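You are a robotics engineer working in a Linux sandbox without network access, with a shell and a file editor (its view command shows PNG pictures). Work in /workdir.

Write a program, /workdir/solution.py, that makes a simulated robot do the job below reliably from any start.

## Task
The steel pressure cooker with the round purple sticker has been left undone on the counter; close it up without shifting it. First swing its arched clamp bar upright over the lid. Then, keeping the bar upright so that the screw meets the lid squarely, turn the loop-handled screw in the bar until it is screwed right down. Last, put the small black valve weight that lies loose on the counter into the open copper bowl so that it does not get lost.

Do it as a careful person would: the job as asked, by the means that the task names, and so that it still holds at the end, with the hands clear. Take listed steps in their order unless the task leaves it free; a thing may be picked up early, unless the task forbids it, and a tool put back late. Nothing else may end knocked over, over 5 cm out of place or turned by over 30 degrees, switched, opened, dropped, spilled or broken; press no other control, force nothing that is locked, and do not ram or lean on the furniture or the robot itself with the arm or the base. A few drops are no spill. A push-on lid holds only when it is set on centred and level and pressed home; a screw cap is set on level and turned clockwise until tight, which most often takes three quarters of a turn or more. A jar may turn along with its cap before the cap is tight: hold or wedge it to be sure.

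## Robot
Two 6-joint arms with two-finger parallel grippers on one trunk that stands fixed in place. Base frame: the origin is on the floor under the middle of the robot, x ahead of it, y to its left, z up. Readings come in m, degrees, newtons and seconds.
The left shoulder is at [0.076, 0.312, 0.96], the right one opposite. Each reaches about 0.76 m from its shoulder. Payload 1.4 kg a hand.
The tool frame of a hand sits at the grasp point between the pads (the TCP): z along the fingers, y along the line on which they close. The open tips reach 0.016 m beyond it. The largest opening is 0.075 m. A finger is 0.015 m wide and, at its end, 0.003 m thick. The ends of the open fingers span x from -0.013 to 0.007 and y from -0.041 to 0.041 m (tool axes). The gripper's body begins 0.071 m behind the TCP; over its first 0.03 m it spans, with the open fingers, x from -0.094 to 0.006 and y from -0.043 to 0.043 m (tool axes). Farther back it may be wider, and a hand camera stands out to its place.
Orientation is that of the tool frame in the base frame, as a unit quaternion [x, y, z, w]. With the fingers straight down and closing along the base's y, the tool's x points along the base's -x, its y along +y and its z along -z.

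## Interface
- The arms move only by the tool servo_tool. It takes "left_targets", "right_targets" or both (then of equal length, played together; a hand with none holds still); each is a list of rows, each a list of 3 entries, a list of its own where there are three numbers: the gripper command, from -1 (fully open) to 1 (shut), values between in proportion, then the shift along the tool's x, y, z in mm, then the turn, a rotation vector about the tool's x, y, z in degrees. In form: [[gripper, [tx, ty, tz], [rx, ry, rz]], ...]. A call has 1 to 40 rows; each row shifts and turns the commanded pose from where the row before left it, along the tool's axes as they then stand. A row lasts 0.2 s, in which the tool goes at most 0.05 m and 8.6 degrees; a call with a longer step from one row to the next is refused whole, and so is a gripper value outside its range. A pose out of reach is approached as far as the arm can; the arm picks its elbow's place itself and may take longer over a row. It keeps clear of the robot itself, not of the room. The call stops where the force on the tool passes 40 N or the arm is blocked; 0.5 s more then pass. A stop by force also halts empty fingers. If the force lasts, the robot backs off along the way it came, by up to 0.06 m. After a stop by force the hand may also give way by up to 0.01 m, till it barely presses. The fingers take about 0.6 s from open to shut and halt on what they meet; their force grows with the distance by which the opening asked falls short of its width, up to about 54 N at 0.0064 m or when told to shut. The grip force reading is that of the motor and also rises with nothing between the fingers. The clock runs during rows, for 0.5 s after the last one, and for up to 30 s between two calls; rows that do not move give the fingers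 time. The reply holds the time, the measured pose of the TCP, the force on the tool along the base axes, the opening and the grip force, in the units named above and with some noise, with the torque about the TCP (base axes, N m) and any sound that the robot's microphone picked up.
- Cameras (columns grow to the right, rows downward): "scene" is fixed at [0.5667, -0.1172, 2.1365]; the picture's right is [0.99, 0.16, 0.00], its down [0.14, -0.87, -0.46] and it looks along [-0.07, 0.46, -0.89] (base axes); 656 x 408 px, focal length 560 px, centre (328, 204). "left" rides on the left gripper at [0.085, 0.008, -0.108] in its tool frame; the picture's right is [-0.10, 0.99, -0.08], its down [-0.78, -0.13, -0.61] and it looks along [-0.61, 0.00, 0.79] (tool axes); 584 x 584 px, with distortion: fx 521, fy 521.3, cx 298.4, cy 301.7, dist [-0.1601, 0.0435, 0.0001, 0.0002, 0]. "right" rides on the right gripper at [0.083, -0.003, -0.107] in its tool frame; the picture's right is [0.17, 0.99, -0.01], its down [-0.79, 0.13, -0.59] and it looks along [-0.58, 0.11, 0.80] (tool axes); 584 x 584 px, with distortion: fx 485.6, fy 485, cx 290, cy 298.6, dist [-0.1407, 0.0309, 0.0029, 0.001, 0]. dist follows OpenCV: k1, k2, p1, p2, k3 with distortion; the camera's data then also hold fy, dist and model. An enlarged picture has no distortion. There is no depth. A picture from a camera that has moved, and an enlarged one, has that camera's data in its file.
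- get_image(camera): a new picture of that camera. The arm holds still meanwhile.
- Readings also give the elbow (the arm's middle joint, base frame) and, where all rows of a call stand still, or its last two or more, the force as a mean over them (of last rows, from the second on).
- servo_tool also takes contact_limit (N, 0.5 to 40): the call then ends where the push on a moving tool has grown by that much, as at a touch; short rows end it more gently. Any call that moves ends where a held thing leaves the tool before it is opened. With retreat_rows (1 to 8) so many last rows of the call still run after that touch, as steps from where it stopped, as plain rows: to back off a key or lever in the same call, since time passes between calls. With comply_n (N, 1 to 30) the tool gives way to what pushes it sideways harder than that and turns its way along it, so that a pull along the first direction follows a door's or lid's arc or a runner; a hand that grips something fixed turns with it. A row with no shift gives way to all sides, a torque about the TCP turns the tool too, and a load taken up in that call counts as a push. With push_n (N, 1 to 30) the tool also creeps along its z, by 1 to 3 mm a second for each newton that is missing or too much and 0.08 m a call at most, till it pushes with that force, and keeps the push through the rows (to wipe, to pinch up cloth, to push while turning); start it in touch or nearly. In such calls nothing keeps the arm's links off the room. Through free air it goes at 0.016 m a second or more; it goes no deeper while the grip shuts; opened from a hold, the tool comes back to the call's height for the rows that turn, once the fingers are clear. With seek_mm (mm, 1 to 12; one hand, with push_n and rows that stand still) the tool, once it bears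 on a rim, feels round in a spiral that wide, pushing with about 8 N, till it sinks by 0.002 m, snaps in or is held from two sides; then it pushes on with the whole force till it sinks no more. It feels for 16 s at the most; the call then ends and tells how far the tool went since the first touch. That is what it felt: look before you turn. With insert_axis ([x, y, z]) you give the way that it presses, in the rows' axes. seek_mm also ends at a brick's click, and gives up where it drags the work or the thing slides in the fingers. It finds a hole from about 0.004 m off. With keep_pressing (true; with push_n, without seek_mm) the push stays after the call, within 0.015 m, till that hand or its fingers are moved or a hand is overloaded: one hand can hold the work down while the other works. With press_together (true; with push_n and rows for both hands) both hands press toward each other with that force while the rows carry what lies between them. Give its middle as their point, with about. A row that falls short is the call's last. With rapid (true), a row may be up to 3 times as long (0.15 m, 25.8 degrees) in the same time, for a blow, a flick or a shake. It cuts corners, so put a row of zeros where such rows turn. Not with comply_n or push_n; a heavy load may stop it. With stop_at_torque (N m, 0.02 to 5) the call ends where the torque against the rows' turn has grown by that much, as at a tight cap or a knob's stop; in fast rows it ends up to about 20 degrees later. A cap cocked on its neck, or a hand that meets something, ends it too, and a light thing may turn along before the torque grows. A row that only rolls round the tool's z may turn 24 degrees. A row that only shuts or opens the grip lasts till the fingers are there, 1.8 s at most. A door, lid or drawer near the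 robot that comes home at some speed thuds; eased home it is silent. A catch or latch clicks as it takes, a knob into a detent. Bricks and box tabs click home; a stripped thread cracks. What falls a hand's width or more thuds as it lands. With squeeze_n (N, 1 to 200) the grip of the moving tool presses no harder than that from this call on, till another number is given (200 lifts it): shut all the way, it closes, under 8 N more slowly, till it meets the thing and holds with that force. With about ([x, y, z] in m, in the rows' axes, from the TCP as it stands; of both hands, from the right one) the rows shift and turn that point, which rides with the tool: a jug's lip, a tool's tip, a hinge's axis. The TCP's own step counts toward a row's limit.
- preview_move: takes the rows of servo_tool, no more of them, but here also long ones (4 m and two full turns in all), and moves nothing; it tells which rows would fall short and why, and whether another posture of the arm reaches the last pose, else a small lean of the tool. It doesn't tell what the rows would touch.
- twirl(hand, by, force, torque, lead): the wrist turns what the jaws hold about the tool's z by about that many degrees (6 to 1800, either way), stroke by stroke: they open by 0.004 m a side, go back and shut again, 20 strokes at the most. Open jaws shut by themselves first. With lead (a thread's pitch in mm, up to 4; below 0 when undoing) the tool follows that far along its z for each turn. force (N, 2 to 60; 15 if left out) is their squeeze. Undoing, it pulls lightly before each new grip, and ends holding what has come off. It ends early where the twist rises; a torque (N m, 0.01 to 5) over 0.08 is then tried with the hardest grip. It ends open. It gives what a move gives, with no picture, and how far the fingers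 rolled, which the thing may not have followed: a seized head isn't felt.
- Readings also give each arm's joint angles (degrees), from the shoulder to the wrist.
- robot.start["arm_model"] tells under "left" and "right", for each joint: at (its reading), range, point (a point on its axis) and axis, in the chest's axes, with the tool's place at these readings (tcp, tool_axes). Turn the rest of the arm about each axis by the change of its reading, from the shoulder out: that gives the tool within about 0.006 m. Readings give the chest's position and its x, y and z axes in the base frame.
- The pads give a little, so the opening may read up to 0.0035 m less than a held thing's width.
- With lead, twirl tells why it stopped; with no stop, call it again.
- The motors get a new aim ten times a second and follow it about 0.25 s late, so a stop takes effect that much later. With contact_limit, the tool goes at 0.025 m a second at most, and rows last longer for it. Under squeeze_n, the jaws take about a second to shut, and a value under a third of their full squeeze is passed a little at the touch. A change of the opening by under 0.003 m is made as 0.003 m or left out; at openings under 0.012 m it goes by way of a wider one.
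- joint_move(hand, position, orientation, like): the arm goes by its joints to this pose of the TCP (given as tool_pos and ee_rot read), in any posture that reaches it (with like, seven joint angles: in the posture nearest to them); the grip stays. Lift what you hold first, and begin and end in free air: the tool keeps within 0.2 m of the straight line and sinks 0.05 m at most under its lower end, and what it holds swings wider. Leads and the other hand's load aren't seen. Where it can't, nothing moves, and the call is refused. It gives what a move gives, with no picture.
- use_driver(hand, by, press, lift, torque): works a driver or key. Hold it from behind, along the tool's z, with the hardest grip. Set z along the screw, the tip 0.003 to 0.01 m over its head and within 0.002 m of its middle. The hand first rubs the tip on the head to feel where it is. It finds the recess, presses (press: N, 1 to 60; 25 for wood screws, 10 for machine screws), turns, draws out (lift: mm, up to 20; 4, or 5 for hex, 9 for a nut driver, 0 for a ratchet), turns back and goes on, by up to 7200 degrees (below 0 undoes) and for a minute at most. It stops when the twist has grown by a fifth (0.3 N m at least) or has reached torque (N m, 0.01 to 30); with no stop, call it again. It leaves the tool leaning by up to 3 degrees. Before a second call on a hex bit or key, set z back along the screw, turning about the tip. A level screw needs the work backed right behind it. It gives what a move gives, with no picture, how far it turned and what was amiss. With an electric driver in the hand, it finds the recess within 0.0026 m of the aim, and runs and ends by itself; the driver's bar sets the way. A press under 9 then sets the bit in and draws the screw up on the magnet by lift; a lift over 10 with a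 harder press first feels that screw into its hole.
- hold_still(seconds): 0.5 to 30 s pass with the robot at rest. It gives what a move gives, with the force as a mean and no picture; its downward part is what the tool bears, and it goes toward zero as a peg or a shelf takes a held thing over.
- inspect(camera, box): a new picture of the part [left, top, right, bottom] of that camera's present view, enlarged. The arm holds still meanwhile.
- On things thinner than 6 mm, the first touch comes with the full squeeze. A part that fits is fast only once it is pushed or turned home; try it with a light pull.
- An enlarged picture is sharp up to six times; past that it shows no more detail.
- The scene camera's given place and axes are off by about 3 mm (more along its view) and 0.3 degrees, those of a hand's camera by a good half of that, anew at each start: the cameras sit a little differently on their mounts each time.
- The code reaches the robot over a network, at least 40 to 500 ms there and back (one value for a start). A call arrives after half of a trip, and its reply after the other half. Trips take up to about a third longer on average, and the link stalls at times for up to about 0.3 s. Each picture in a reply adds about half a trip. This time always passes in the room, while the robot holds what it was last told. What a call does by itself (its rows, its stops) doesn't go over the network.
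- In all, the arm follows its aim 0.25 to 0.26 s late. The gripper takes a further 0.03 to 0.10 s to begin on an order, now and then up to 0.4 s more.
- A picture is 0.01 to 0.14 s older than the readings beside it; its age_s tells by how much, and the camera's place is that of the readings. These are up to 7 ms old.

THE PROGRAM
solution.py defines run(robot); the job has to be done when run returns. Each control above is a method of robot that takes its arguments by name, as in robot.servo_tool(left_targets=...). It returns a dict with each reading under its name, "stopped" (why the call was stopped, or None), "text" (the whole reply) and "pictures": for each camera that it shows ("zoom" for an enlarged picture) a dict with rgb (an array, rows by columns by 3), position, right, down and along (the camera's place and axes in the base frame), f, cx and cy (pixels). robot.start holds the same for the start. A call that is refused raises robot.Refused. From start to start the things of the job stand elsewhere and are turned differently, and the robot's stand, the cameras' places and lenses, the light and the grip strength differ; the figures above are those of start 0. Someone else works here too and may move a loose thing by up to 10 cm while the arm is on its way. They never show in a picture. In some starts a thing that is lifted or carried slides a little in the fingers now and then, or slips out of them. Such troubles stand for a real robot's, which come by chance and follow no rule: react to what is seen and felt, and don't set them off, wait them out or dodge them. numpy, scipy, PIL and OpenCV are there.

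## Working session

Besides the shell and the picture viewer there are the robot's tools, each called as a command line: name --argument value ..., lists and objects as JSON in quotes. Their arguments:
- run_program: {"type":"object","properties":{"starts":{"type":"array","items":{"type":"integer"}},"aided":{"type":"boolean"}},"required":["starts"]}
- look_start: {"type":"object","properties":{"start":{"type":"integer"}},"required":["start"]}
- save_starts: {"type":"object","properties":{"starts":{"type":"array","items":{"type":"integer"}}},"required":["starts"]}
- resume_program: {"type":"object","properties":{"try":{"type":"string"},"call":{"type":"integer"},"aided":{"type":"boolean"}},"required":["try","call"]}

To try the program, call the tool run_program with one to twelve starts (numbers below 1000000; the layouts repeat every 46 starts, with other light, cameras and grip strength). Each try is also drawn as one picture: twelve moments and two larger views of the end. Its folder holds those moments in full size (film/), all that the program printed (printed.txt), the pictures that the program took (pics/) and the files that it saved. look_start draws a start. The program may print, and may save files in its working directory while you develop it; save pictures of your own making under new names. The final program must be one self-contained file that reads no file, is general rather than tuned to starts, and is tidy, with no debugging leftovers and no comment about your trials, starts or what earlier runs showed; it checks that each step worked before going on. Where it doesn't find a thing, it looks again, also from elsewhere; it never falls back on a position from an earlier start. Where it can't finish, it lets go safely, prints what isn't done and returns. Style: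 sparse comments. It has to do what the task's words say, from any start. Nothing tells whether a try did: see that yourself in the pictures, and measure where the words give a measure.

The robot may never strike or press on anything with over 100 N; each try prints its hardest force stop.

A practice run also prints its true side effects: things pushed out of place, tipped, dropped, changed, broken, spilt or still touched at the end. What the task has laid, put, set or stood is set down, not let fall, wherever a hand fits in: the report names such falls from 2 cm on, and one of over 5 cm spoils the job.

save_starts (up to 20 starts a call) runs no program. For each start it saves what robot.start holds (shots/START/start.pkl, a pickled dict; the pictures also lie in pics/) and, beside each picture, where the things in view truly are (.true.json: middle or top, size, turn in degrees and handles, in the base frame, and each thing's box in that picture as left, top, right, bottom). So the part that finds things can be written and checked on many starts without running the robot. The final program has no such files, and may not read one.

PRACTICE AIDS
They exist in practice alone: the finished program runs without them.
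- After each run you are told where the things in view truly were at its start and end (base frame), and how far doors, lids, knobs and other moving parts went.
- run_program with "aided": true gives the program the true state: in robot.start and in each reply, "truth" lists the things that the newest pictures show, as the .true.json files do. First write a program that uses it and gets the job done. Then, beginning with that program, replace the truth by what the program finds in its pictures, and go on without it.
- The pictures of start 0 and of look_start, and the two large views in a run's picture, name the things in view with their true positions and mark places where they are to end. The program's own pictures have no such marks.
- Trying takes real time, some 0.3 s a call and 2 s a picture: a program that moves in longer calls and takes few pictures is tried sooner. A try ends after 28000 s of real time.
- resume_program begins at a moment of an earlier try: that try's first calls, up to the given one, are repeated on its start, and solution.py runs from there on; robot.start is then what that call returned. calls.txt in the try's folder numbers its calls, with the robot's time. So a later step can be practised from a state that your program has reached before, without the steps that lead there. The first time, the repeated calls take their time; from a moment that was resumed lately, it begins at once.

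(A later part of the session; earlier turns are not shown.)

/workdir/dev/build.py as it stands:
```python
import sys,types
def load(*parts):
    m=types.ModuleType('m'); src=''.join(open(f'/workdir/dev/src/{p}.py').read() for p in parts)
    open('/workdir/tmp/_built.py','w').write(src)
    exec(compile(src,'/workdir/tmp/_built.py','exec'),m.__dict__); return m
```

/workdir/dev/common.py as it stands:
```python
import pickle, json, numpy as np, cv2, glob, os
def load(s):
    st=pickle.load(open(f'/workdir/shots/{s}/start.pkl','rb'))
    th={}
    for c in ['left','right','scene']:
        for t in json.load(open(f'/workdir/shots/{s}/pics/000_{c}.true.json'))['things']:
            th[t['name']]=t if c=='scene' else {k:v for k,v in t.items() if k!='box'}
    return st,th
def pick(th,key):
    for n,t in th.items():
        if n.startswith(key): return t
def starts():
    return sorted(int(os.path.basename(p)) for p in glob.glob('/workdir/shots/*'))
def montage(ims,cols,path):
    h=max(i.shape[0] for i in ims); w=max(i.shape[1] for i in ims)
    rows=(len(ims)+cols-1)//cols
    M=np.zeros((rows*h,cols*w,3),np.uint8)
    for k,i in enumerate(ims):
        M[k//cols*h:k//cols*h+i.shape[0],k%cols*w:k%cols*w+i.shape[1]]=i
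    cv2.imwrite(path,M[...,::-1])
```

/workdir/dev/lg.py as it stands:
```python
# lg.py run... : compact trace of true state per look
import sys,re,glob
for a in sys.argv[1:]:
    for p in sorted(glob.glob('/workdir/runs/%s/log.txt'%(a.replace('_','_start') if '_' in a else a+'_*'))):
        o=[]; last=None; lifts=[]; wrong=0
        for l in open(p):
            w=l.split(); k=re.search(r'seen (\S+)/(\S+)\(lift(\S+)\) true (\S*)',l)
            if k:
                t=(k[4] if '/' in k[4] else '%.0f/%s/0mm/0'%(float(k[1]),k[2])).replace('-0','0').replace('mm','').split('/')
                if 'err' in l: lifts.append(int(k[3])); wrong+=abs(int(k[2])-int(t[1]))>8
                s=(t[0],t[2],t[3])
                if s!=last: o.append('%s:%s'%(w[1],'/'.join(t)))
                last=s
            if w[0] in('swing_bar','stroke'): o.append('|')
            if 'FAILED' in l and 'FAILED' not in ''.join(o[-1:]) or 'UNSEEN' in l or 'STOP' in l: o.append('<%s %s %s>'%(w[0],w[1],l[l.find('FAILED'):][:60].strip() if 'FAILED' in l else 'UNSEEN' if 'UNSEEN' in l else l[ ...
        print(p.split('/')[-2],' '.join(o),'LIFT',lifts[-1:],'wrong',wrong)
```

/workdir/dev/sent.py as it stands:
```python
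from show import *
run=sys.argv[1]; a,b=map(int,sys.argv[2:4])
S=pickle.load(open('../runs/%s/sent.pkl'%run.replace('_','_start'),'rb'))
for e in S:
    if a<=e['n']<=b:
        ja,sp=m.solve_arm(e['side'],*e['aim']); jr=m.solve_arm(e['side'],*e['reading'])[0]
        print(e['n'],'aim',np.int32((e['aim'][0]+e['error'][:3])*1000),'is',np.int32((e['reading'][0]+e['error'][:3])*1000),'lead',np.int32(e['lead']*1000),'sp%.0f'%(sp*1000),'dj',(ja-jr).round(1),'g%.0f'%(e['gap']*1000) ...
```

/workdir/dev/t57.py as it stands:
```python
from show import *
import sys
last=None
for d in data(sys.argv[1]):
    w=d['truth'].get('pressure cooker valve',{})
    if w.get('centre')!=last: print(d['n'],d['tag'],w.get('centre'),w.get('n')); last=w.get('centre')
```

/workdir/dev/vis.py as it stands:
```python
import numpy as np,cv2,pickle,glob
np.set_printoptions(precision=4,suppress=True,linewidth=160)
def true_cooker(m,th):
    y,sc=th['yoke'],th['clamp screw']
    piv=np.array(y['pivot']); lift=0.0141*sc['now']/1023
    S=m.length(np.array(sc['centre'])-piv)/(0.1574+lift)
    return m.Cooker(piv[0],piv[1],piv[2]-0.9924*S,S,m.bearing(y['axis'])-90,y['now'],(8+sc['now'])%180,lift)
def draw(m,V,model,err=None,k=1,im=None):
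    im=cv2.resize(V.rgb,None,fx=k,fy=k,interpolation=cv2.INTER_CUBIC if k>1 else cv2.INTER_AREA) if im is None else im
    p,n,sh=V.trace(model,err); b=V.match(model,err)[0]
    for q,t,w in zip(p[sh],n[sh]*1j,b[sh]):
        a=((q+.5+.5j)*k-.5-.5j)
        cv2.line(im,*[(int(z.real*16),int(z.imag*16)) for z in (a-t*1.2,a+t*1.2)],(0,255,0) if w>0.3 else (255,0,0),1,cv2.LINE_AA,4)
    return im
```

run_program --starts '[49,52,54,56,57,58,59,62,63,64,67,69]' --aided true

```text
start 49: the program ran to its end; ended at 422 s after 224 calls; force stops 0; side effects: pressure cooker valve weight was let fall 3 cm into its place; picture: runs/025_start49/film.png
truly, at the start (base frame, m): yoke of the sixth steel pressure cooker from the l middle [0.592, -0.192, 0.948], turned to 70.0 degrees (shut 0.0, open 70.0); clamp screw of the sixth steel pressure cooker fro middle [0.543, -0.242, 0.973], turned to 1023.1 degrees (shut 0.0, open 1080.0); pressure cooker valve weight middle [0.665, 0.125, 0.843], turned -146.0 degrees; copper weighing bowl middle [0.779, 0.165, 0.857], turned -172.0 degrees; clamp spindle of the sixth steel pressure cooker f middle [0.575, -0.21, 0.957], slid to 0.0131 (shut 0.0, open 0.015); steel pressure cooker middle [0.648, -0.137, 0.899], turned -45.0 degrees; pressure cooker lid middle [0.648, -0.137, 0.981], turned -45.0 degrees; gift card middle [0.615, 0.536, 0.834], turned -16.0 degrees; coin middle [0.768, 0.396, 0.835], turned -96.0 degrees; ink pad middle [0.785, -0.463, 0.841], turned -96.0 degrees; right stock cupboard door middle [0.481, -0.344, 0.475], turned to 0.0 degrees (shut 0.0, open 108.0)
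truly, at the end (base frame, m): yoke of the sixth steel pressure cooker from the l middle [0.647, -0.138, 1.002], turned to 0.0 degrees (shut 0.0, open 70.0); clamp screw of the sixth steel pressure cooker fro middle [0.647, -0.138, 1.064], turned to -0.0 degrees (shut 0.0, open 1080.0); pressure cooker valve weight middle [0.759, 0.172, 0.844], turned -135.0 degrees; copper weighing bowl middle [0.774, 0.169, 0.857], turned -173.0 degrees; clamp spindle of the sixth steel pressure cooker f middle [0.647, -0.138, 1.016], slid to -0.0 (shut 0.0, open 0.015); pressure cooker lid middle [0.645, -0.139, 0.981], turned -43.0 degrees
truly, parts that move: yoke of the sixth steel pressure cooker from the l turns from 0 (shut) to 70 (open) degrees: 70 at the start, -0 to 70 on the way, 0 at the end; clamp screw of the sixth steel pressure cooker fro turns from 0 (shut) to 1080 (open) degrees: 1023.1 at the start, -0 to 1023.1 on the way, -0 at the end; clamp spindle of the sixth steel pressure cooker f slides from 0 (shut) to 15 (open) mm: 13.1 at the start, 0 to 13.1 on the way, -0 at the end; right stock cupboard door turns from 0 (shut) to 108 (open) degrees: 0 at the start, 0 to 0 on the way, 0 at the end; counter kettle bail turns from 0 (shut) to 70 (open) degrees: -0 at the start, -0 to -0 on the way, -0 at the end; shop scale tare button slides from 0 (shut) to 2 (open) mm: -0 at the start, -0 to -0 on the way, -0 at the end; card reader enter key slides from 0 (shut) to 2 (open) mm: -0 at the start, -0 to -0 on the way, -0 at the end; card reader cancel key slides from 0 (shut) to 2 (open) mm: -0 at the start, -0 to -0 on the way, -0 at the end
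Done: the cooker is closed and the valve weight is in the bowl.
END 0/0/1mm/1 cpu 113

start 52: the program ran to its end; ended at 358 s after 237 calls; force stops 0; side effects: none; picture: runs/025_start52/film.png
truly, at the start (base frame, m): yoke of the sixth steel pressure cooker from the l middle [0.488, -0.095, 0.981], turned to 70.0 degrees (shut 0.0, open 70.0); clamp screw of the sixth steel pressure cooker fro middle [0.442, -0.152, 1.008], turned to 1023.1 degrees (shut 0.0, open 1080.0); pressure cooker valve weight middle [0.408, 0.079, 0.871], turned 79.0 degrees; copper weighing bowl middle [0.705, 0.115, 0.886], turned -93.0 degrees; clamp spindle of the sixth steel pressure cooker f middle [0.471, -0.115, 0.99], slid to 0.0137 (shut 0.0, open 0.016); coin middle [0.561, 0.53, 0.863], turned -86.0 degrees; steel pressure cooker middle [0.538, -0.031, 0.93], turned -38.0 degrees; coin middle [0.599, 0.537, 0.863], turned -86.0 degrees; ink pad middle [0.732, -0.35, 0.87], turned -86.0 degrees; pressure cooker lid middle [0.538, -0.031, 1.016], turned -38.0 degrees; gift card middle [0.379, 0.646, 0.863], turned -6.0 degrees; guarantee card middle [0.712, -0.481, 0.863], turned 4.0 degrees; shop scale tare button middle [0.768, 0.299, 0.924], slid to -0.0 (shut 0.0, open 0.002); right stock cupboard door middle [0.398, -0.282, 0.488], turned to 0.0 degrees (shut 0.0, open 108.0); card reader middle [0.652, 0.608, 0.888], turned -78.0 degrees; left stock cupboard door middle [0.367, 0.148, 0.488], turned to 0.0 degrees (shut 0.0, open 108.0)
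truly, at the end (base frame, m): yoke of the sixth steel pressure cooker from the l middle [0.538, -0.03, 1.038], turned to 0.0 degrees (shut 0.0, open 70.0); clamp screw of the sixth steel pressure cooker fro middle [0.538, -0.03, 1.102], turned to 0.0 degrees (shut 0.0, open 1080.0); pressure cooker valve weight middle [0.732, 0.107, 0.873], turned 82.0 degrees; copper weighing bowl middle [0.705, 0.115, 0.886], turned -93.0 degrees; clamp spindle of the sixth steel pressure cooker f middle [0.538, -0.03, 1.052], slid to -0.0 (shut 0.0, open 0.016); pressure cooker lid middle [0.538, -0.03, 1.016], turned -39.0 degrees; steel pressure cooker middle [0.538, -0.03, 0.93], turned -39.0 degrees
truly, parts that move: yoke of the sixth steel pressure cooker from the l turns from 0 (shut) to 70 (open) degrees: 70 at the start, -0 to 70 on the way, 0 at the end; clamp screw of the sixth steel pressure cooker fro turns from 0 (shut) to 1080 (open) degrees: 1023.1 at the start, -0 to 1045.7 on the way, 0 at the end; clamp spindle of the sixth steel pressure cooker f slides from 0 (shut) to 16 (open) mm: 13.7 at the start, 0 to 14 on the way, -0 at the end; shop scale tare button slides from 0 (shut) to 2 (open) mm: -0 at the start, -0 to -0 on the way, -0 at the end; right stock cupboard door turns from 0 (shut) to 108 (open) degrees: 0 at the start, 0 to 0 on the way, 0 at the end; left stock cupboard door turns from 0 (shut) to 108 (open) degrees: 0 at the start, 0 to 0 on the way, 0 at the end; counter kettle bail turns from 0 (shut) to 70 (open) degrees: 0 at the start, 0 to 0 on the way, 0 at the end
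Done: the cooker is closed and the valve weight is in the bowl.
END 0/0/1mm/-1 cpu 113

start 54: the program ran to its end; ended at 400 s after 250 calls; force stops 0; side effects: none; picture: runs/025_start54/film.png
truly, at the start (base frame, m): yoke of the sixth steel pressure cooker from the l middle [0.459, -0.072, 0.95], turned to 70.0 degrees (shut 0.0, open 70.0); clamp screw of the sixth steel pressure cooker fro middle [0.39, -0.084, 0.975], turned to 1023.1 degrees (shut 0.0, open 1080.0); pressure cooker valve weight middle [0.442, 0.116, 0.845], turned -146.0 degrees; copper weighing bowl middle [0.722, 0.067, 0.859], turned 161.0 degrees; clamp spindle of the sixth steel pressure cooker f middle [0.434, -0.076, 0.959], slid to 0.0131 (shut 0.0, open 0.015); coin middle [0.588, 0.49, 0.837], turned 94.0 degrees; steel pressure cooker middle [0.536, -0.058, 0.901], turned -80.0 degrees; pressure cooker lid middle [0.536, -0.058, 0.983], turned -80.0 degrees; coin middle [0.624, 0.497, 0.837], turned -86.0 degrees; gift card middle [0.415, 0.604, 0.837], turned -6.0 degrees; ink pad middle [0.742, -0.354, 0.844], turned -86.0 degrees; guarantee card middle [0.722, -0.479, 0.837], turned 4.0 degrees; card reader middle [0.676, 0.565, 0.861], turned -78.0 degrees; right stock cupboard door middle [0.423, -0.285, 0.478], turned to 0.0 degrees (shut 0.0, open 108.0); left stock cupboard door middle [0.397, 0.127, 0.478], turned to 0.0 degrees (shut 0.0, open 108.0)
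truly, at the end (base frame, m): yoke of the sixth steel pressure cooker from the l middle [0.538, -0.058, 1.004], turned to 0.0 degrees (shut 0.0, open 70.0); clamp screw of the sixth steel pressure cooker fro middle [0.538, -0.058, 1.066], turned to 0.0 degrees (shut 0.0, open 1080.0); pressure cooker valve weight middle [0.723, 0.07, 0.847], turned -133.0 degrees; copper weighing bowl middle [0.72, 0.07, 0.859], turned 159.0 degrees; clamp spindle of the sixth steel pressure cooker f middle [0.538, -0.058, 1.018], slid to -0.0 (shut 0.0, open 0.015); pressure cooker lid middle [0.538, -0.058, 0.983], turned -80.0 degrees; steel pressure cooker middle [0.538, -0.058, 0.901], turned -80.0 degrees
truly, parts that move: yoke of the sixth steel pressure cooker from the l turns from 0 (shut) to 70 (open) degrees: 70 at the start, -0 to 70 on the way, 0 at the end; clamp screw of the sixth steel pressure cooker fro turns from 0 (shut) to 1080 (open) degrees: 1023.1 at the start, -0 to 1023.1 on the way, 0 at the end; clamp spindle of the sixth steel pressure cooker f slides from 0 (shut) to 15 (open) mm: 13.1 at the start, -0 to 13.1 on the way, -0 at the end; right stock cupboard door turns from 0 (shut) to 108 (open) degrees: 0 at the start, 0 to 0 on the way, 0 at the end; left stock cupboard door turns from 0 (shut) to 108 (open) degrees: 0 at the start, 0 to 0 on the way, 0 at the end; counter kettle bail turns from 0 (shut) to 70 (open) degrees: 0 at the start, 0 to 0 on the way, 0 at the end; shop scale tare button slides from 0 (shut) to 2 (open) mm: -0 at the start, -0 to -0 on the way, -0 at the end; card reader enter key slides from 0 (shut) to 2 (open) mm: -0 at the start, -0 to -0 on the way, -0 at the end
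Trouble: the weight is not where it was
Done: the cooker is closed and the valve weight is in the bowl.
END 0/0/2mm/-0 cpu 126

start 56: the program ran to its end; ended at 405 s after 236 calls; force stops 0; side effects: none; picture: runs/025_start56/film.png
truly, at the start (base frame, m): yoke of the sixth steel pressure cooker from the l middle [0.594, 0.056, 1.062], turned to 70.0 degrees (shut 0.0, open 70.0); clamp screw of the sixth steel pressure cooker fro middle [0.527, 0.097, 1.091], turned to 1023.1 degrees (shut 0.0, open 1080.0); pressure cooker valve weight middle [0.533, 0.21, 0.945], turned 15.0 degrees; copper weighing bowl middle [0.744, 0.327, 0.961], turned 30.0 degrees; right stock cupboard door middle [0.556, -0.25, 0.533], turned to 0.0 degrees (shut 0.0, open 108.0); clamp spindle of the sixth steel pressure cooker f middle [0.57, 0.071, 1.073], slid to 0.0147 (shut 0.0, open 0.017); left stock cupboard door middle [0.5, 0.209, 0.533], turned to 0.0 degrees (shut 0.0, open 108.0); steel pressure cooker middle [0.669, 0.011, 1.008], turned -121.0 degrees
truly, at the end (base frame, m): yoke of the sixth steel pressure cooker from the l middle [0.67, 0.012, 1.124], turned to 0.0 degrees (shut 0.0, open 70.0); clamp screw of the sixth steel pressure cooker fro middle [0.67, 0.012, 1.193], turned to 0.0 degrees (shut 0.0, open 1080.0); pressure cooker valve weight middle [0.748, 0.33, 0.947], turned 22.0 degrees; copper weighing bowl middle [0.739, 0.326, 0.961], turned 32.0 degrees
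truly, parts that move: yoke of the sixth steel pressure cooker from the l turns from 0 (shut) to 70 (open) degrees: 70 at the start, -0 to 70 on the way, 0 at the end; clamp screw of the sixth steel pressure cooker fro turns from 0 (shut) to 1080 (open) degrees: 1023.1 at the start, -0 to 1039.2 on the way, 0 at the end; right stock cupboard door turns from 0 (shut) to 108 (open) degrees: 0 at the start, 0 to 0 on the way, 0 at the end; clamp spindle of the sixth steel pressure cooker f slides from 0 (shut) to 17 (open) mm: 14.7 at the start, 0 to 14.9 on the way, -0 at the end; left stock cupboard door turns from 0 (shut) to 108 (open) degrees: 0 at the start, 0 to 0 on the way, 0 at the end; counter kettle bail turns from 0 (shut) to 70 (open) degrees: 0 at the start, 0 to 0 on the way, 0 at the end; shop scale tare button slides from 0 (shut) to 2 (open) mm: -0 at the start, -0 to -0 on the way, -0 at the end; card reader enter key slides from 0 (shut) to 2 (open) mm: -0 at the start, -0 to -0 on the way, -0 at the end
Done: the cooker is closed and the valve weight is in the bowl.
END 0/0/1mm/-1 cpu 113

start 57: the program ran to its end; ended at 377 s after 239 calls; force stops 0; side effects: none; picture: runs/025_start57/film.png
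truly, at the start (base frame, m): yoke of the sixth steel pressure cooker from the l middle [0.502, 0.433, 1.084], turned to 70.0 degrees (shut 0.0, open 70.0); clamp screw of the sixth steel pressure cooker fro middle [0.507, 0.353, 1.113], turned to 1023.1 degrees (shut 0.0, open 1080.0); pressure cooker valve weight middle [0.333, 0.55, 0.964], turned -159.0 degrees; copper weighing bowl middle [0.41, 0.752, 0.98], turned -14.0 degrees; clamp spindle of the sixth steel pressure cooker f middle [0.504, 0.404, 1.094], slid to 0.015 (shut 0.0, open 0.017); steel pressure cooker middle [0.495, 0.522, 1.028], turned 4.0 degrees; pressure cooker lid middle [0.495, 0.522, 1.123], turned 4.0 degrees
truly, at the end (base frame, m): yoke of the sixth steel pressure cooker from the l middle [0.495, 0.521, 1.147], turned to 0.0 degrees (shut 0.0, open 70.0); clamp screw of the sixth steel pressure cooker fro middle [0.495, 0.521, 1.217], turned to -0.0 degrees (shut 0.0, open 1080.0); pressure cooker valve weight middle [0.408, 0.751, 0.966], turned -152.0 degrees; copper weighing bowl middle [0.41, 0.752, 0.98], turned -14.0 degrees; clamp spindle of the sixth steel pressure cooker f middle [0.495, 0.521, 1.162], slid to -0.0 (shut 0.0, open 0.017); pressure cooker lid middle [0.495, 0.521, 1.123], turned 5.0 degrees; steel pressure cooker middle [0.495, 0.521, 1.028], turned 5.0 degrees
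truly, parts that move: yoke of the sixth steel pressure cooker from the l turns from 0 (shut) to 70 (open) degrees: 70 at the start, -0 to 70 on the way, 0 at the end; clamp screw of the sixth steel pressure cooker fro turns from 0 (shut) to 1080 (open) degrees: 1023.1 at the start, -0 to 1023.1 on the way, -0 at the end; clamp spindle of the sixth steel pressure cooker f slides from 0 (shut) to 17 (open) mm: 15 at the start, 0 to 15 on the way, -0 at the end; left stock cupboard door turns from 0 (shut) to 108 (open) degrees: 0 at the start, 0 to 0 on the way, 0 at the end; shop scale tare button slides from 0 (shut) to 2 (open) mm: -0 at the start, -0 to -0 on the way, -0 at the end
Done: the cooker is closed and the valve weight is in the bowl.
END 0/0/1mm/1 cpu 118

start 58: the program ran to its end; ended at 358 s after 221 calls; force stops 0; side effects: pressure cooker valve weight was let fall 3 cm into its place; picture: runs/025_start58/film.png
truly, at the start (base frame, m): yoke of the sixth steel pressure cooker from the l middle [0.648, -0.064, 0.96], turned to 70.0 degrees (shut 0.0, open 70.0); clamp screw of the sixth steel pressure cooker fro middle [0.595, -0.111, 0.986], turned to 1023.1 degrees (shut 0.0, open 1080.0); pressure cooker valve weight middle [0.611, 0.133, 0.854], turned 17.0 degrees; copper weighing bowl middle [0.809, 0.255, 0.869], turned -155.0 degrees; clamp spindle of the sixth steel pressure cooker f middle [0.629, -0.081, 0.969], slid to 0.0132 (shut 0.0, open 0.015); steel pressure cooker middle [0.707, -0.012, 0.911], turned -49.0 degrees; right stock cupboard door middle [0.569, -0.247, 0.483], turned to 0.0 degrees (shut 0.0, open 108.0); pressure cooker lid middle [0.707, -0.012, 0.994], turned -49.0 degrees
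truly, at the end (base frame, m): yoke of the sixth steel pressure cooker from the l middle [0.706, -0.013, 1.015], turned to 0.0 degrees (shut 0.0, open 70.0); clamp screw of the sixth steel pressure cooker fro middle [0.706, -0.013, 1.078], turned to -0.0 degrees (shut 0.0, open 1080.0); pressure cooker valve weight middle [0.838, 0.254, 0.856], turned -61.0 degrees; copper weighing bowl middle [0.807, 0.256, 0.869], turned -156.0 degrees
truly, parts that move: yoke of the sixth steel pressure cooker from the l turns from 0 (shut) to 70 (open) degrees: 70 at the start, -0 to 70 on the way, 0 at the end; clamp screw of the sixth steel pressure cooker fro turns from 0 (shut) to 1080 (open) degrees: 1023.1 at the start, -0 to 1023.1 on the way, -0 at the end; clamp spindle of the sixth steel pressure cooker f slides from 0 (shut) to 15 (open) mm: 13.2 at the start, 0 to 13.2 on the way, -0 at the end; right stock cupboard door turns from 0 (shut) to 108 (open) degrees: 0 at the start, 0 to 0 on the way, 0 at the end; shop scale tare button slides from 0 (shut) to 2 (open) mm: -0 at the start, -0 to -0 on the way, -0 at the end; left stock cupboard door turns from 0 (shut) to 108 (open) degrees: 0 at the start, 0 to 0 on the way, 0 at the end; card reader enter key slides from 0 (shut) to 2 (open) mm: -0 at the start, -0 to -0 on the way, -0 at the end; card reader five key slides from 0 (shut) to 2 (open) mm: -0 at the start, -0 to -0 on the way, -0 at the end
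Done: the cooker is closed and the valve weight is in the bowl.
END 0/0/1mm/2 cpu 115

start 59: the program ran to its end; ended at 439 s after 240 calls; force stops 0; side effects: none; picture: runs/025_start59/film.png
truly, at the start (base frame, m): yoke of the sixth steel pressure cooker from the l middle [0.617, 0.003, 1.076], turned to 70.0 degrees (shut 0.0, open 70.0); clamp screw of the sixth steel pressure cooker fro middle [0.544, 0.04, 1.106], turned to 1023.1 degrees (shut 0.0, open 1080.0); pressure cooker valve weight middle [0.675, 0.193, 0.955], turned 34.0 degrees; copper weighing bowl middle [0.766, 0.351, 0.972], turned -43.0 degrees; right stock cupboard door middle [0.557, -0.304, 0.532], turned to 0.0 degrees (shut 0.0, open 108.0); steel pressure cooker middle [0.697, -0.037, 1.02], turned -117.0 degrees; clamp spindle of the sixth steel pressure cooker f middle [0.591, 0.016, 1.087], slid to 0.0151 (shut 0.0, open 0.018); left stock cupboard door middle [0.509, 0.17, 0.532], turned to 0.0 degrees (shut 0.0, open 108.0)
truly, at the end (base frame, m): yoke of the sixth steel pressure cooker from the l middle [0.696, -0.038, 1.139], turned to 1.0 degrees (shut 0.0, open 70.0); clamp screw of the sixth steel pressure cooker fro middle [0.695, -0.037, 1.21], turned to 3.7 degrees (shut 0.0, open 1080.0); pressure cooker valve weight middle [0.756, 0.353, 0.957], turned 46.0 degrees; copper weighing bowl middle [0.761, 0.352, 0.972], turned -47.0 degrees
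truly, parts that move: yoke of the sixth steel pressure cooker from the l turns from 0 (shut) to 70 (open) degrees: 70 at the start, -0 to 70 on the way, 1 at the end; clamp screw of the sixth steel pressure cooker fro turns from 0 (shut) to 1080 (open) degrees: 1023.1 at the start, 0.5 to 1025.7 on the way, 3.7 at the end; right stock cupboard door turns from 0 (shut) to 108 (open) degrees: 0 at the start, 0 to 0 on the way, 0 at the end; clamp spindle of the sixth steel pressure cooker f slides from 0 (shut) to 18 (open) mm: 15.1 at the start, 0 to 15.1 on the way, 0.1 at the end; left stock cupboard door turns from 0 (shut) to 108 (open) degrees: 0 at the start, 0 to 0 on the way, 0 at the end; counter kettle bail turns from 0 (shut) to 70 (open) degrees: -0 at the start, -0 to -0 on the way, -0 at the end; shop scale tare button slides from 0 (shut) to 2 (open) mm: -0 at the start, -0 to -0 on the way, -0 at the end
Done: the cooker is closed and the valve weight is in the bowl.
END 1/4/1mm/1 cpu 127

start 62: the program ran to its end; ended at 416 s after 232 calls; force stops 0; side effects: pressure cooker valve weight was let fall 4 cm into its place; picture: runs/025_start62/film.png
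truly, at the start (base frame, m): yoke of the sixth steel pressure cooker from the l middle [0.532, -0.193, 1.096], turned to 70.0 degrees (shut 0.0, open 70.0); clamp screw of the sixth steel pressure cooker fro middle [0.45, -0.191, 1.126], turned to 1023.1 degrees (shut 0.0, open 1080.0); pressure cooker valve weight middle [0.53, 0.103, 0.974], turned -110.0 degrees; copper weighing bowl middle [0.786, 0.104, 0.99], turned -45.0 degrees; clamp spindle of the sixth steel pressure cooker f middle [0.503, -0.192, 1.107], slid to 0.0153 (shut 0.0, open 0.018)
truly, at the end (base frame, m): yoke of the sixth steel pressure cooker from the l middle [0.624, -0.194, 1.161], turned to 0.0 degrees (shut 0.0, open 70.0); clamp screw of the sixth steel pressure cooker fro middle [0.624, -0.194, 1.233], turned to 0.0 degrees (shut 0.0, open 1080.0); pressure cooker valve weight middle [0.819, 0.104, 0.975], turned -68.0 degrees; copper weighing bowl middle [0.782, 0.107, 0.99], turned -45.0 degrees; pressure cooker lid middle [0.624, -0.194, 1.136], turned -92.0 degrees; clamp spindle of the sixth steel pressure cooker f middle [0.624, -0.194, 1.176], slid to -0.0 (shut 0.0, open 0.018); steel pressure cooker middle [0.624, -0.194, 1.039], turned -92.0 degrees
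truly, parts that move: yoke of the sixth steel pressure cooker from the l turns from 0 (shut) to 70 (open) degrees: 70 at the start, -0 to 70 on the way, 0 at the end; clamp screw of the sixth steel pressure cooker fro turns from 0 (shut) to 1080 (open) degrees: 1023.1 at the start, -0 to 1023.1 on the way, 0 at the end; clamp spindle of the sixth steel pressure cooker f slides from 0 (shut) to 18 (open) mm: 15.3 at the start, 0 to 15.3 on the way, -0 at the end; shop scale tare button slides from 0 (shut) to 2 (open) mm: -0 at the start, -0 to -0 on the way, -0 at the end; left stock cupboard door turns from 0 (shut) to 108 (open) degrees: 0 at the start, 0 to 0 on the way, 0 at the end; card reader enter key slides from 0 (shut) to 2 (open) mm: -0 at the start, -0 to -0 on the way, -0 at the end
Done: the cooker is closed and the valve weight is in the bowl.
END 0/0/1mm/-1 cpu 115

start 63: the program ran to its end; ended at 402 s after 244 calls; force stops 0; side effects: none; picture: runs/025_start63/film.png
truly, at the start (base frame, m): yoke of the sixth steel pressure cooker from the l middle [0.597, -0.068, 0.954], turned to 70.0 degrees (shut 0.0, open 70.0); clamp screw of the sixth steel pressure cooker fro middle [0.528, -0.049, 0.98], turned to 1023.1 degrees (shut 0.0, open 1080.0); pressure cooker valve weight middle [0.693, 0.063, 0.848], turned -151.0 degrees; copper weighing bowl middle [0.803, 0.155, 0.862], turned -43.0 degrees; clamp spindle of the sixth steel pressure cooker f middle [0.572, -0.061, 0.963], slid to 0.0133 (shut 0.0, open 0.015); steel pressure cooker middle [0.673, -0.088, 0.904], turned -105.0 degrees; pressure cooker lid middle [0.673, -0.088, 0.988], turned -105.0 degrees; gift card middle [0.62, 0.601, 0.839], turned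 -13.0 degrees; coin middle [0.78, 0.465, 0.84], turned -93.0 degrees; right stock cupboard door middle [0.518, -0.296, 0.475], turned to 0.0 degrees (shut 0.0, open 108.0)
truly, at the end (base frame, m): yoke of the sixth steel pressure cooker from the l middle [0.675, -0.087, 1.01], turned to 0.0 degrees (shut 0.0, open 70.0); clamp screw of the sixth steel pressure cooker fro middle [0.675, -0.087, 1.072], turned to -0.0 degrees (shut 0.0, open 1080.0); pressure cooker valve weight middle [0.807, 0.16, 0.849], turned -32.0 degrees; copper weighing bowl middle [0.801, 0.156, 0.862], turned -44.0 degrees
truly, parts that move: yoke of the sixth steel pressure cooker from the l turns from 0 (shut) to 70 (open) degrees: 70 at the start, -0 to 70 on the way, 0 at the end; clamp screw of the sixth steel pressure cooker fro turns from 0 (shut) to 1080 (open) degrees: 1023.1 at the start, -0 to 1023.1 on the way, -0 at the end; clamp spindle of the sixth steel pressure cooker f slides from 0 (shut) to 15 (open) mm: 13.3 at the start, -0 to 13.3 on the way, -0 at the end; right stock cupboard door turns from 0 (shut) to 108 (open) degrees: 0 at the start, 0 to 0 on the way, 0 at the end; shop scale tare button slides from 0 (shut) to 2 (open) mm: -0 at the start, -0 to -0 on the way, -0 at the end; card reader enter key slides from 0 (shut) to 2 (open) mm: -0 at the start, -0 to -0 on the way, -0 at the end; card reader five key slides from 0 (shut) to 2 (open) mm: -0 at the start, -0 to -0 on the way, -0 at the end; card reader cancel key slides from 0 (shut) to 2 (open) mm: -0 at the start, -0 to -0 on the way, -0 at the end
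Done: the cooker is closed and the valve weight is in the bowl.
END 0/0/2mm/-2 cpu 115

start 64: the program ran to its end; ended at 431 s after 248 calls; force stops 0; side effects: none; picture: runs/025_start64/film.png
truly, at the start (base frame, m): yoke of the sixth steel pressure cooker from the l middle [0.58, -0.083, 0.958], turned to 70.0 degrees (shut 0.0, open 70.0); clamp screw of the sixth steel pressure cooker fro middle [0.521, -0.124, 0.985], turned to 1023.1 degrees (shut 0.0, open 1080.0); pressure cooker valve weight middle [0.605, 0.178, 0.851], turned -61.0 degrees; copper weighing bowl middle [0.764, 0.245, 0.866], turned -144.0 degrees; clamp spindle of the sixth steel pressure cooker f middle [0.56, -0.098, 0.968], slid to 0.0134 (shut 0.0, open 0.016); gift card middle [0.504, 0.639, 0.843], turned -6.0 degrees; steel pressure cooker middle [0.646, -0.038, 0.908], turned -55.0 degrees; coin middle [0.682, 0.526, 0.844], turned -86.0 degrees; pressure cooker lid middle [0.646, -0.038, 0.993], turned -55.0 degrees; coin middle [0.719, 0.533, 0.844], turned -86.0 degrees; right stock cupboard door middle [0.524, -0.268, 0.476], turned to 0.0 degrees (shut 0.0, open 108.0); ink pad middle [0.85, -0.334, 0.85], turned -86.0 degrees; left stock cupboard door middle [0.492, 0.152, 0.476], turned to 0.0 degrees (shut 0.0, open 108.0)
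truly, at the end (base frame, m): yoke of the sixth steel pressure cooker from the l middle [0.645, -0.04, 1.014], turned to 0.0 degrees (shut 0.0, open 70.0); clamp screw of the sixth steel pressure cooker fro middle [0.645, -0.04, 1.077], turned to 0.0 degrees (shut 0.0, open 1080.0); pressure cooker valve weight middle [0.771, 0.244, 0.853], turned -53.0 degrees; copper weighing bowl middle [0.76, 0.246, 0.866], turned -145.0 degrees
truly, parts that move: yoke of the sixth steel pressure cooker from the l turns from 0 (shut) to 70 (open) degrees: 70 at the start, -0 to 70 on the way, 0 at the end; clamp screw of the sixth steel pressure cooker fro turns from 0 (shut) to 1080 (open) degrees: 1023.1 at the start, -0 to 1023.1 on the way, 0 at the end; clamp spindle of the sixth steel pressure cooker f slides from 0 (shut) to 16 (open) mm: 13.4 at the start, 0 to 13.4 on the way, -0 at the end; right stock cupboard door turns from 0 (shut) to 108 (open) degrees: 0 at the start, 0 to 0 on the way, 0 at the end; left stock cupboard door turns from 0 (shut) to 108 (open) degrees: 0 at the start, 0 to 0 on the way, 0 at the end; counter kettle bail turns from 0 (shut) to 70 (open) degrees: 0 at the start, 0 to 0 on the way, 0 at the end; shop scale tare button slides from 0 (shut) to 2 (open) mm: -0 at the start, -0 to -0 on the way, -0 at the end
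Trouble: stopped in row 5 (left hand): the held thing left the tool; the commanded pose is now the measured one
Done: the cooker is closed and the valve weight is in the bowl.
END 0/0/2mm/4 cpu 134

start 67: the program ran to its end; ended at 385 s after 230 calls; force stops 0; side effects: cooker c weight was dropped, not set down; pressure cooker valve weight was let fall 7 cm into its place; picture: runs/025_start67/film.png
truly, at the start (base frame, m): yoke of the sixth steel pressure cooker from the l middle [0.609, -0.028, 0.981], turned to 70.0 degrees (shut 0.0, open 70.0); clamp screw of the sixth steel pressure cooker fro middle [0.536, -0.025, 1.008], turned to 1023.1 degrees (shut 0.0, open 1080.0); pressure cooker valve weight middle [0.598, 0.139, 0.872], turned -141.0 degrees; copper weighing bowl middle [0.792, 0.221, 0.887], turned 17.0 degrees; clamp spindle of the sixth steel pressure cooker f middle [0.583, -0.027, 0.991], slid to 0.0137 (shut 0.0, open 0.016); steel pressure cooker middle [0.691, -0.032, 0.93], turned -93.0 degrees; pressure cooker lid middle [0.691, -0.032, 1.016], turned -93.0 degrees; right stock cupboard door middle [0.543, -0.266, 0.488], turned to 0.0 degrees (shut 0.0, open 108.0); gift card middle [0.634, 0.658, 0.863], turned -13.0 degrees
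truly, at the end (base frame, m): yoke of the sixth steel pressure cooker from the l middle [0.7, -0.029, 1.038], turned to 0.0 degrees (shut 0.0, open 70.0); clamp screw of the sixth steel pressure cooker fro middle [0.7, -0.028, 1.103], turned to -0.0 degrees (shut 0.0, open 1080.0); pressure cooker valve weight middle [0.706, 0.135, 0.871], turned -134.0 degrees; copper weighing bowl middle [0.792, 0.221, 0.887], turned 17.0 degrees
truly, parts that move: yoke of the sixth steel pressure cooker from the l turns from 0 (shut) to 70 (open) degrees: 70 at the start, -0 to 70 on the way, 0 at the end; clamp screw of the sixth steel pressure cooker fro turns from 0 (shut) to 1080 (open) degrees: 1023.1 at the start, -0 to 1024.3 on the way, -0 at the end; clamp spindle of the sixth steel pressure cooker f slides from 0 (shut) to 16 (open) mm: 13.7 at the start, 0 to 13.7 on the way, -0 at the end; right stock cupboard door turns from 0 (shut) to 108 (open) degrees: 0 at the start, 0 to 0 on the way, 0 at the end; shop scale tare button slides from 0 (shut) to 2 (open) mm: -0 at the start, -0 to -0 on the way, -0 at the end; left stock cupboard door turns from 0 (shut) to 108 (open) degrees: 0 at the start, 0 to 0 on the way, 0 at the end; card reader enter key slides from 0 (shut) to 2 (open) mm: -0 at the start, -0 to -0 on the way, -0 at the end; card reader five key slides from 0 (shut) to 2 (open) mm: -0 at the start, -0 to -0 on the way, -0 at the end
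Trouble: stopped in row 7 (left hand): the held thing left the tool; the commanded pose is now the measured one
Done: the cooker is closed and the valve weight is in the bowl.
END 0/0/9mm/-7 cpu 116

start 69: the program ran to its end; ended at 409 s after 260 calls; force stops 0; side effects: none; picture: runs/025_start69/film.png
truly, at the start (base frame, m): yoke of the sixth steel pressure cooker from the l middle [0.616, -0.101, 1.053], turned to 70.0 degrees (shut 0.0, open 70.0); clamp screw of the sixth steel pressure cooker fro middle [0.537, -0.106, 1.081], turned to 1023.1 degrees (shut 0.0, open 1080.0); pressure cooker valve weight middle [0.751, 0.052, 0.935], turned 167.0 degrees; copper weighing bowl middle [0.792, 0.263, 0.951], turned -48.0 degrees; clamp spindle of the sixth steel pressure cooker f middle [0.588, -0.103, 1.063], slid to 0.0147 (shut 0.0, open 0.017); right stock cupboard door middle [0.515, -0.327, 0.521], turned to 0.0 degrees (shut 0.0, open 108.0); left stock cupboard door middle [0.563, 0.135, 0.521], turned to 0.0 degrees (shut 0.0, open 108.0)
truly, at the end (base frame, m): yoke of the sixth steel pressure cooker from the l middle [0.707, -0.096, 1.114], turned to 0.0 degrees (shut 0.0, open 70.0); clamp screw of the sixth steel pressure cooker fro middle [0.707, -0.096, 1.184], turned to 0.0 degrees (shut 0.0, open 1080.0); pressure cooker valve weight middle [0.79, 0.258, 0.937], turned 175.0 degrees; copper weighing bowl middle [0.789, 0.263, 0.951], turned -48.0 degrees
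truly, parts that move: yoke of the sixth steel pressure cooker from the l turns from 0 (shut) to 70 (open) degrees: 70 at the start, -0 to 70 on the way, 0 at the end; clamp screw of the sixth steel pressure cooker fro turns from 0 (shut) to 1080 (open) degrees: 1023.1 at the start, 0 to 1023.1 on the way, 0 at the end; clamp spindle of the sixth steel pressure cooker f slides from 0 (shut) to 17 (open) mm: 14.7 at the start, 0 to 14.7 on the way, -0 at the end; right stock cupboard door turns from 0 (shut) to 108 (open) degrees: 0 at the start, 0 to 0 on the way, 0 at the end; left stock cupboard door turns from 0 (shut) to 108 (open) degrees: 0 at the start, 0 to 0 on the way, 0 at the end; shop scale tare button slides from 0 (shut) to 2 (open) mm: -0 at the start, -0 to -0 on the way, -0 at the end; card reader enter key slides from 0 (shut) to 2 (open) mm: -0 at the start, -0 to -0 on the way, -0 at the end; card reader cancel key slides from 0 (shut) to 2 (open) mm: -0 at the start, -0 to -0 on the way, -0 at the end
Done: the cooker is closed and the valve weight is in the bowl.
END 0/0/3mm/-1 cpu 128
```

```bash
cd /workdir/dev; export OMP_NUM_THREADS=1 OPENBLAS_NUM_THREADS=1; for s in 67 64 62; do echo == $s; sed -n '/spot_weight/,$p' ../runs/025_start$s/log.txt | grep -v "carry\|stow_w\|recheck\|watch\|right" | cut -c1-110; python3 t57.py 025_$s; done; python3 sent.py 025_67 214 226;  python3 sent.py 025_62 219 228
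```

```text
== 67
 spot_weight 210  sup 0.84 [0.596, 0.139, 0.865, 0.962, -0.026, 0.0] true [0.598, 0.139, 0.872] 0 
 plan_fetch 210  left 44 
   travel 212  left [16, 24, 99, 10, 88, -2] gap 44.2 
   align 213  err [-6, -4, 13] [-4, -23, 19] sup 0.79 Weight 
   align 217  err [-7, -4, 14] [-4, -23, 19] sup 0.79 Weight 
   align 220  err [-7, -3, 14] [-3, -23, 19] sup 0.69 Weight 
  pick 223  left [16, 33, 92, 7, 88, -2] gap 18.2 
STOP 224 stopped in row 7 (left hand): the held thing left the tool; the commanded pose is now the measured o
   travel 224  left [10, 44, 67, 10, 93, -1] gap 0.0 FAILED stopped in row 7 (left hand): the held thing left 
  place 224  left [10, 44, 67, 10, 93, -1] gap 0.0 FAILED stopped in row 7 (left hand): the held thing left th
 travel 225  left [9, -45, 109, 50, 90, 0] gap 0.0 
 spot_bowl 228  sup 0.68 [0.79, 0.221, 0.865, 0.962, 0.0, -0.013] 
 weight_in_bowl 229  True
0  [0.598, 0.139, 0.872] 0
227 stow_weight/spot_bowl [0.706, 0.135, 0.871] 227
== 64
 spot_weight 218  sup 0.86 [0.609, 0.175, 0.847, 0.941, -0.076, 0.0] true [0.605, 0.178, 0.851] 0 
 plan_fetch 218  left 19 
   travel 220  left [12, 23, 103, 6, 88, -4] gap 43.8 
   align 221  err [-1, -7, 9] [-10, -15, 31] sup 0.78 Weight 
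   align 224  err [-1, -7, 9] [-9, -15, 31] sup 0.77 Weight 
   align 226  err [-1, -7, 9] [-8, -14, 31] sup 0.74 Weight 
  pick 229  left [12, 33, 95, 3, 87, -3] gap 18.3 
   travel 230  left [5, 49, 55, 18, 89, -1] gap 18.3 
   align 231  err [0, -9, 8] [-18, -5, 29] sup 0.68 Bowl 
   align 233  err [-1, -10, 6] [-10, -3, 29] sup 0.60 Bowl 
   align 235  err [-1, -10, 6] [-9, -3, 29] sup 0.63 Bowl 
  place 242  left [3, 72, 24, 26, 86, -3] gap 32.3 True
 travel 243  left [3, -45, 110, 49, 90, 0] gap 32.3 
 spot_bowl 246  sup 0.53 [0.764, 0.242, 0.847, 0.941, 0.005, 0.003] 
 weight_in_bowl 247  True
0  [0.605, 0.178, 0.851] 0
231 stow_weight/carry/place/align [0.706, 0.242, 0.957] 231
233 stow_weight/carry/place/align [0.756, 0.244, 0.898] 233
235 stow_weight/carry/place/align [0.76, 0.245, 0.896] 235
245 stow_weight/spot_bowl [0.771, 0.244, 0.853] 245
== 62
 spot_weight 202  sup 0.76 [0.525, 0.109, 0.965, 1.073, -0.063, 0.0] true [0.53, 0.103, 0.974] 0 
 plan_fetch 202  left 63 
   travel 204  left [22, 1, 103, 25, 90, 0] gap 44.0 
   align 205  err [-11, 9, 2] [-5, 12, 3] sup 0.82 Weight 
   align 208  err [-10, 8, 1] [-6, 13, 3] sup 0.77 Weight 
   align 210  err [-11, 8, 1] [-8, 11, 3] sup 0.69 Weight 
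  pick 213  left [23, 15, 93, 21, 91, 0] gap 21.3 
   travel 214  left [15, 41, 52, 18, 91, -1] gap 21.3 
   align 215  err [-4, 5, -2] [-16, 17, 1] sup 0.73 Bowl 
   align 217  err [-5, 5, -3] [-17, 17, 1] sup 0.78 Bowl 
   align 219  err [-5, 4, -3] [-16, 19, 0] sup 0.66 Bowl 
  place 226  left [15, 61, 24, 25, 91, -1] gap 32.3 True
 travel 227  left [15, -45, 109, 50, 90, 0] gap 32.3 
 spot_bowl 230  sup 0.66 [0.776, 0.115, 0.965, 1.073, -0.001, -0.012] 
 weight_in_bowl 231  True
0  [0.53, 0.103, 0.974] 0
215 stow_weight/carry/place/align [0.689, 0.128, 1.072] 215
217 stow_weight/carry/place/align [0.733, 0.118, 1.045] 217
219 stow_weight/carry/place/align [0.74, 0.116, 1.028] 219
229 stow_weight/spot_bowl [0.819, 0.104, 0.975] 229
214 aim [558 150 914] is [557 148 918] lead [0 0 0] sp137 dj [-0.4  0.5  0.3 -1.  -0.6 -0.3] g44
215 aim [559 151 910] is [559 150 916] lead [ 1  1 -3] sp137 dj [-0.3  0.6  0.5 -1.1 -0.6 -0.2] g44
216 aim [559 151 908] is [560 150 914] lead [ 0  1 -5] sp138 dj [-0.2  0.4  0.8 -1.1 -0.4 -0.2] g44
218 aim [575 146 890] is [571 147 892] lead [ 0  1 -6] sp128 dj [-0.1  0.7 -0.5 -0.7 -0.4 -0.1] g44
219 aim [578 144 894] is [577 144 897] lead [ 3  0 -2] sp123 dj [-0.1  0.7 -0.7  0.3 -0.4 -0.1] g44
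221 aim [591 140 879] is [589 141 883] lead [ 1  0 -2] sp114 dj [-0.   1.  -0.6 -0.5 -0.3  0.1] g44
222 aim [591 140 879] is [591 140 883] lead [ 2 -1 -4] sp114 dj [-0.   0.6 -0.3 -0.  -0.2 -0.1] g18
223 aim [577 143 917] is [579 143 911] lead [ 2 -1 -4] sp116 dj [-0.  -1.   0.2  0.3 -0.1 -0.1] g18
224 aim [708 223 983] is [681 198 972] lead [0 0 0] sp39 dj [-2.2  4.6 -8.5  1.1  1.8  0.5] g0
225 aim [ 278  258 1177] is [ 279  259 1181] lead [0 0 0] sp171 dj [ 0.3 -0.1  0.5  0.2  0.1  0.3] g0
220 aim [ 740  125 1013] is [ 741  122 1021] lead [ 3  1 -6] sp4 dj [-0.2  0.6 -0.2  0.9  0.2 -0.3] g21
221 aim [ 737  126 1012] is [ 740  122 1022] lead [ 0  3 -7] sp7 dj [-0.2  0.4 -0.4  2.1  0.3 -0.3] g21
222 aim [ 735  127 1010] is [ 739  123 1021] lead [-1  3 -9] sp10 dj [-0.2  0.1  0.3  2.1  0.2 -0.2] g21
223 aim [ 733  128 1008] is [ 737  123 1022] lead [ -3   4 -11] sp12 dj [-0.2 -0.1  1.1  1.5  0.2 -0.2] g21
224 aim [ 733  128 1008] is [ 737  123 1022] lead [ -3   4 -12] sp12 dj [-0.2  0.4 -0.   2.4  0.2 -0.3] g32
225 aim [ 733  128 1021] is [ 731  126 1028] lead [ -3   4 -12] sp8 dj [-0.1  1.1 -1.   0.7  0.2 -0.2] g32
226 aim [ 733  127 1037] is [ 733  125 1043] lead [ 0  2 -8] sp1 dj [-0.1  1.4 -2.1  1.6  0.2 -0.3] g32
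227 aim [ 276  244 1160] is [ 277  245 1164] lead [0 0 0] sp171 dj [ 0.6 -0.2  0.8  0.   0.5  0.4] g32
```

```bash
cd /workdir/dev; export OMP_NUM_THREADS=1 OPENBLAS_NUM_THREADS=1; python3 show.py 025_67:220,229 025_62:219 025_64:235; python3 lg.py 025 | cut -c1-420
```

```text
025_start49 14:70/1023/0/0 23:70/1000/1/2 25:59/1000/1/1 27:40/1000/1/1 29:21/1000/1/1 31:7/1000/1/2 33:2/1000/1/2 35:0/1000/1/2 | 63:0/910/1/1 | 76:2/808/1/1 87:0/734/1/1 | | | | | LIFT [97] wrong 0
025_start52 14:70/1023/0/0 29:64/1025/0/0 31:38/1034/1/0 33:20/1040/1/0 35:5/1044/1/0 37:1/1046/1/-1 | | 66:0/976/1/-1 | | | | | | LIFT [97] wrong 0
025_start54 14:70/1023/0/0 23:70/1023/1/1 25:67/1023/0/1 27:35/1023/1/0 29:21/1023/1/0 31:8/1023/1/0 33:1/1023/1/0 35:0/1023/1/0 | <STOP 0 TIP [3, 6, 0]> | | | | | | 178:0/73/2/0 | <align 213 UNSEEN> <pick 214 FAILED the weight is not where it was> LIFT [97] wrong 0
025_start56 15:70/1023/0/0 27:65/1033/1/-2 29:39/1039/2/-3 31:23/1039/0/0 33:6/1039/0/0 35:0/1039/0/0 | | | | | | | 191:0/0/1/-1 | LIFT [98] wrong 3
025_start57 14:70/1023/0/0 29:70/1004/1/2 31:58/1004/1/2 33:38/1004/1/2 35:21/1004/1/2 37:7/1004/1/2 39:2/1004/1/2 41:0/1004/1/2 | | | | | 146:0/339/1/1 | 157:0/244/1/2 | 191:0/4/1/1 | LIFT [91] wrong 0
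025_start58 14:70/1023/0/0 24:70/995/2/4 26:59/995/1/3 28:39/995/2/4 30:20/995/2/3 32:7/995/2/3 34:1/995/3/2 40:0/995/2/2 | | | 95:1/623/2/2 106:0/529/1/2 | | | | LIFT [91] wrong 0
025_start59 14:70/1023/0/0 27:66/1024/2/-2 29:40/1024/1/-1 31:21/1024/1/1 33:8/1025/1/1 35:2/1025/1/1 37:0/1026/1/1 | | | | | | | 205:1/4/1/1 LIFT [98] wrong 0
025_start62 14:70/1023/0/0 26:58/1023/1/-1 28:40/1023/1/-1 30:22/1023/1/-1 32:8/1023/1/-1 34:3/1023/1/-1 36:1/1023/1/-1 | | 63:0/974/1/-1 | | | | | | LIFT [91] wrong 1
025_start63 14:70/1023/0/0 28:70/1023/0/1 30:67/1023/1/-1 32:39/1023/2/-2 34:21/1022/2/-1 36:7/1021/2/-1 38:1/1021/2/-1 40:0/1021/2/-1 | | | <STOP 0 TIP [9, 1, 0]> | 124:0/540/2/-2 | <STOP 0 TIP [9, 1, 0]> | | <STOP 0 TIP [8, 1, 0]> | LIFT [98] wrong 1
025_start64 14:70/1023/0/0 24:69/999/1/4 <STOP 25 topped in row 5 (left hand): the held thing left the tool; th> <lift_bar 25 FAILED stopped in row 5 (left hand): the held thing left the> | <swing_bar 30 FAILED stopped in row 5 (left hand): the held thing left the> 40:70/998/1/4 52:70/999/2/7 54:59/999/2/6 56:38/999/2/6 58:21/999/2/6 60:7/999/2/5 62:1/999/2/5 | 87:0/904/2/5 | | | | | | 212:0/0/2/4 LIFT [98] wrong 0
025_start67 15:70/1023/0/0 26:70/1023/1/0 28:66/1024/4/-3 30:40/1023/5/-1 32:23/1023/5/-1 34:11/1022/5/-1 36:4/1022/5/-1 38:2/1022/5/-1 40:1/1022/5/-1 | | 68:0/974/5/-1 | | 123:0/548/6/-1 | | | 192:0/0/6/-2 195:0/0/7/-4 198:0/0/9/-7 | <STOP 224 stopped in row 7 (left hand): the held thing left the tool; t> <travel 224 FAILED stopped in row 7 (left hand): the held thing left the> LIFT [98] wrong 0
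025_start69 14:70/1023/0/0 27:70/1023/1/0 29:64/1023/3/-2 31:39/1019/3/-1 33:22/1018/3/-1 35:10/1018/3/-1 37:2/1018/3/-1 39:0/1018/3/-1 | | | | | | | LIFT [97] wrong 0Traceback (most recent call last):
  File "/workdir/dev/show.py", line 28, in <module>
    if 'model' in d: im=draw(m,V,getattr(m,d['model'][0])(*d['model'][1]),d['result'],k)
                        ~~~~^^^^^^^^^^^^^^^^^^^^^^^^^^^^^^^^^^^^^^^^^^^^^^^^^^^^^^^^^^^^
  File "/workdir/dev/vis.py", line 10, in draw
    p,n,sh=V.trace(model,err); b=V.match(model,err)[0]
                                 ^^^^^^^
AttributeError: 'View' object has no attribute 'match'
```

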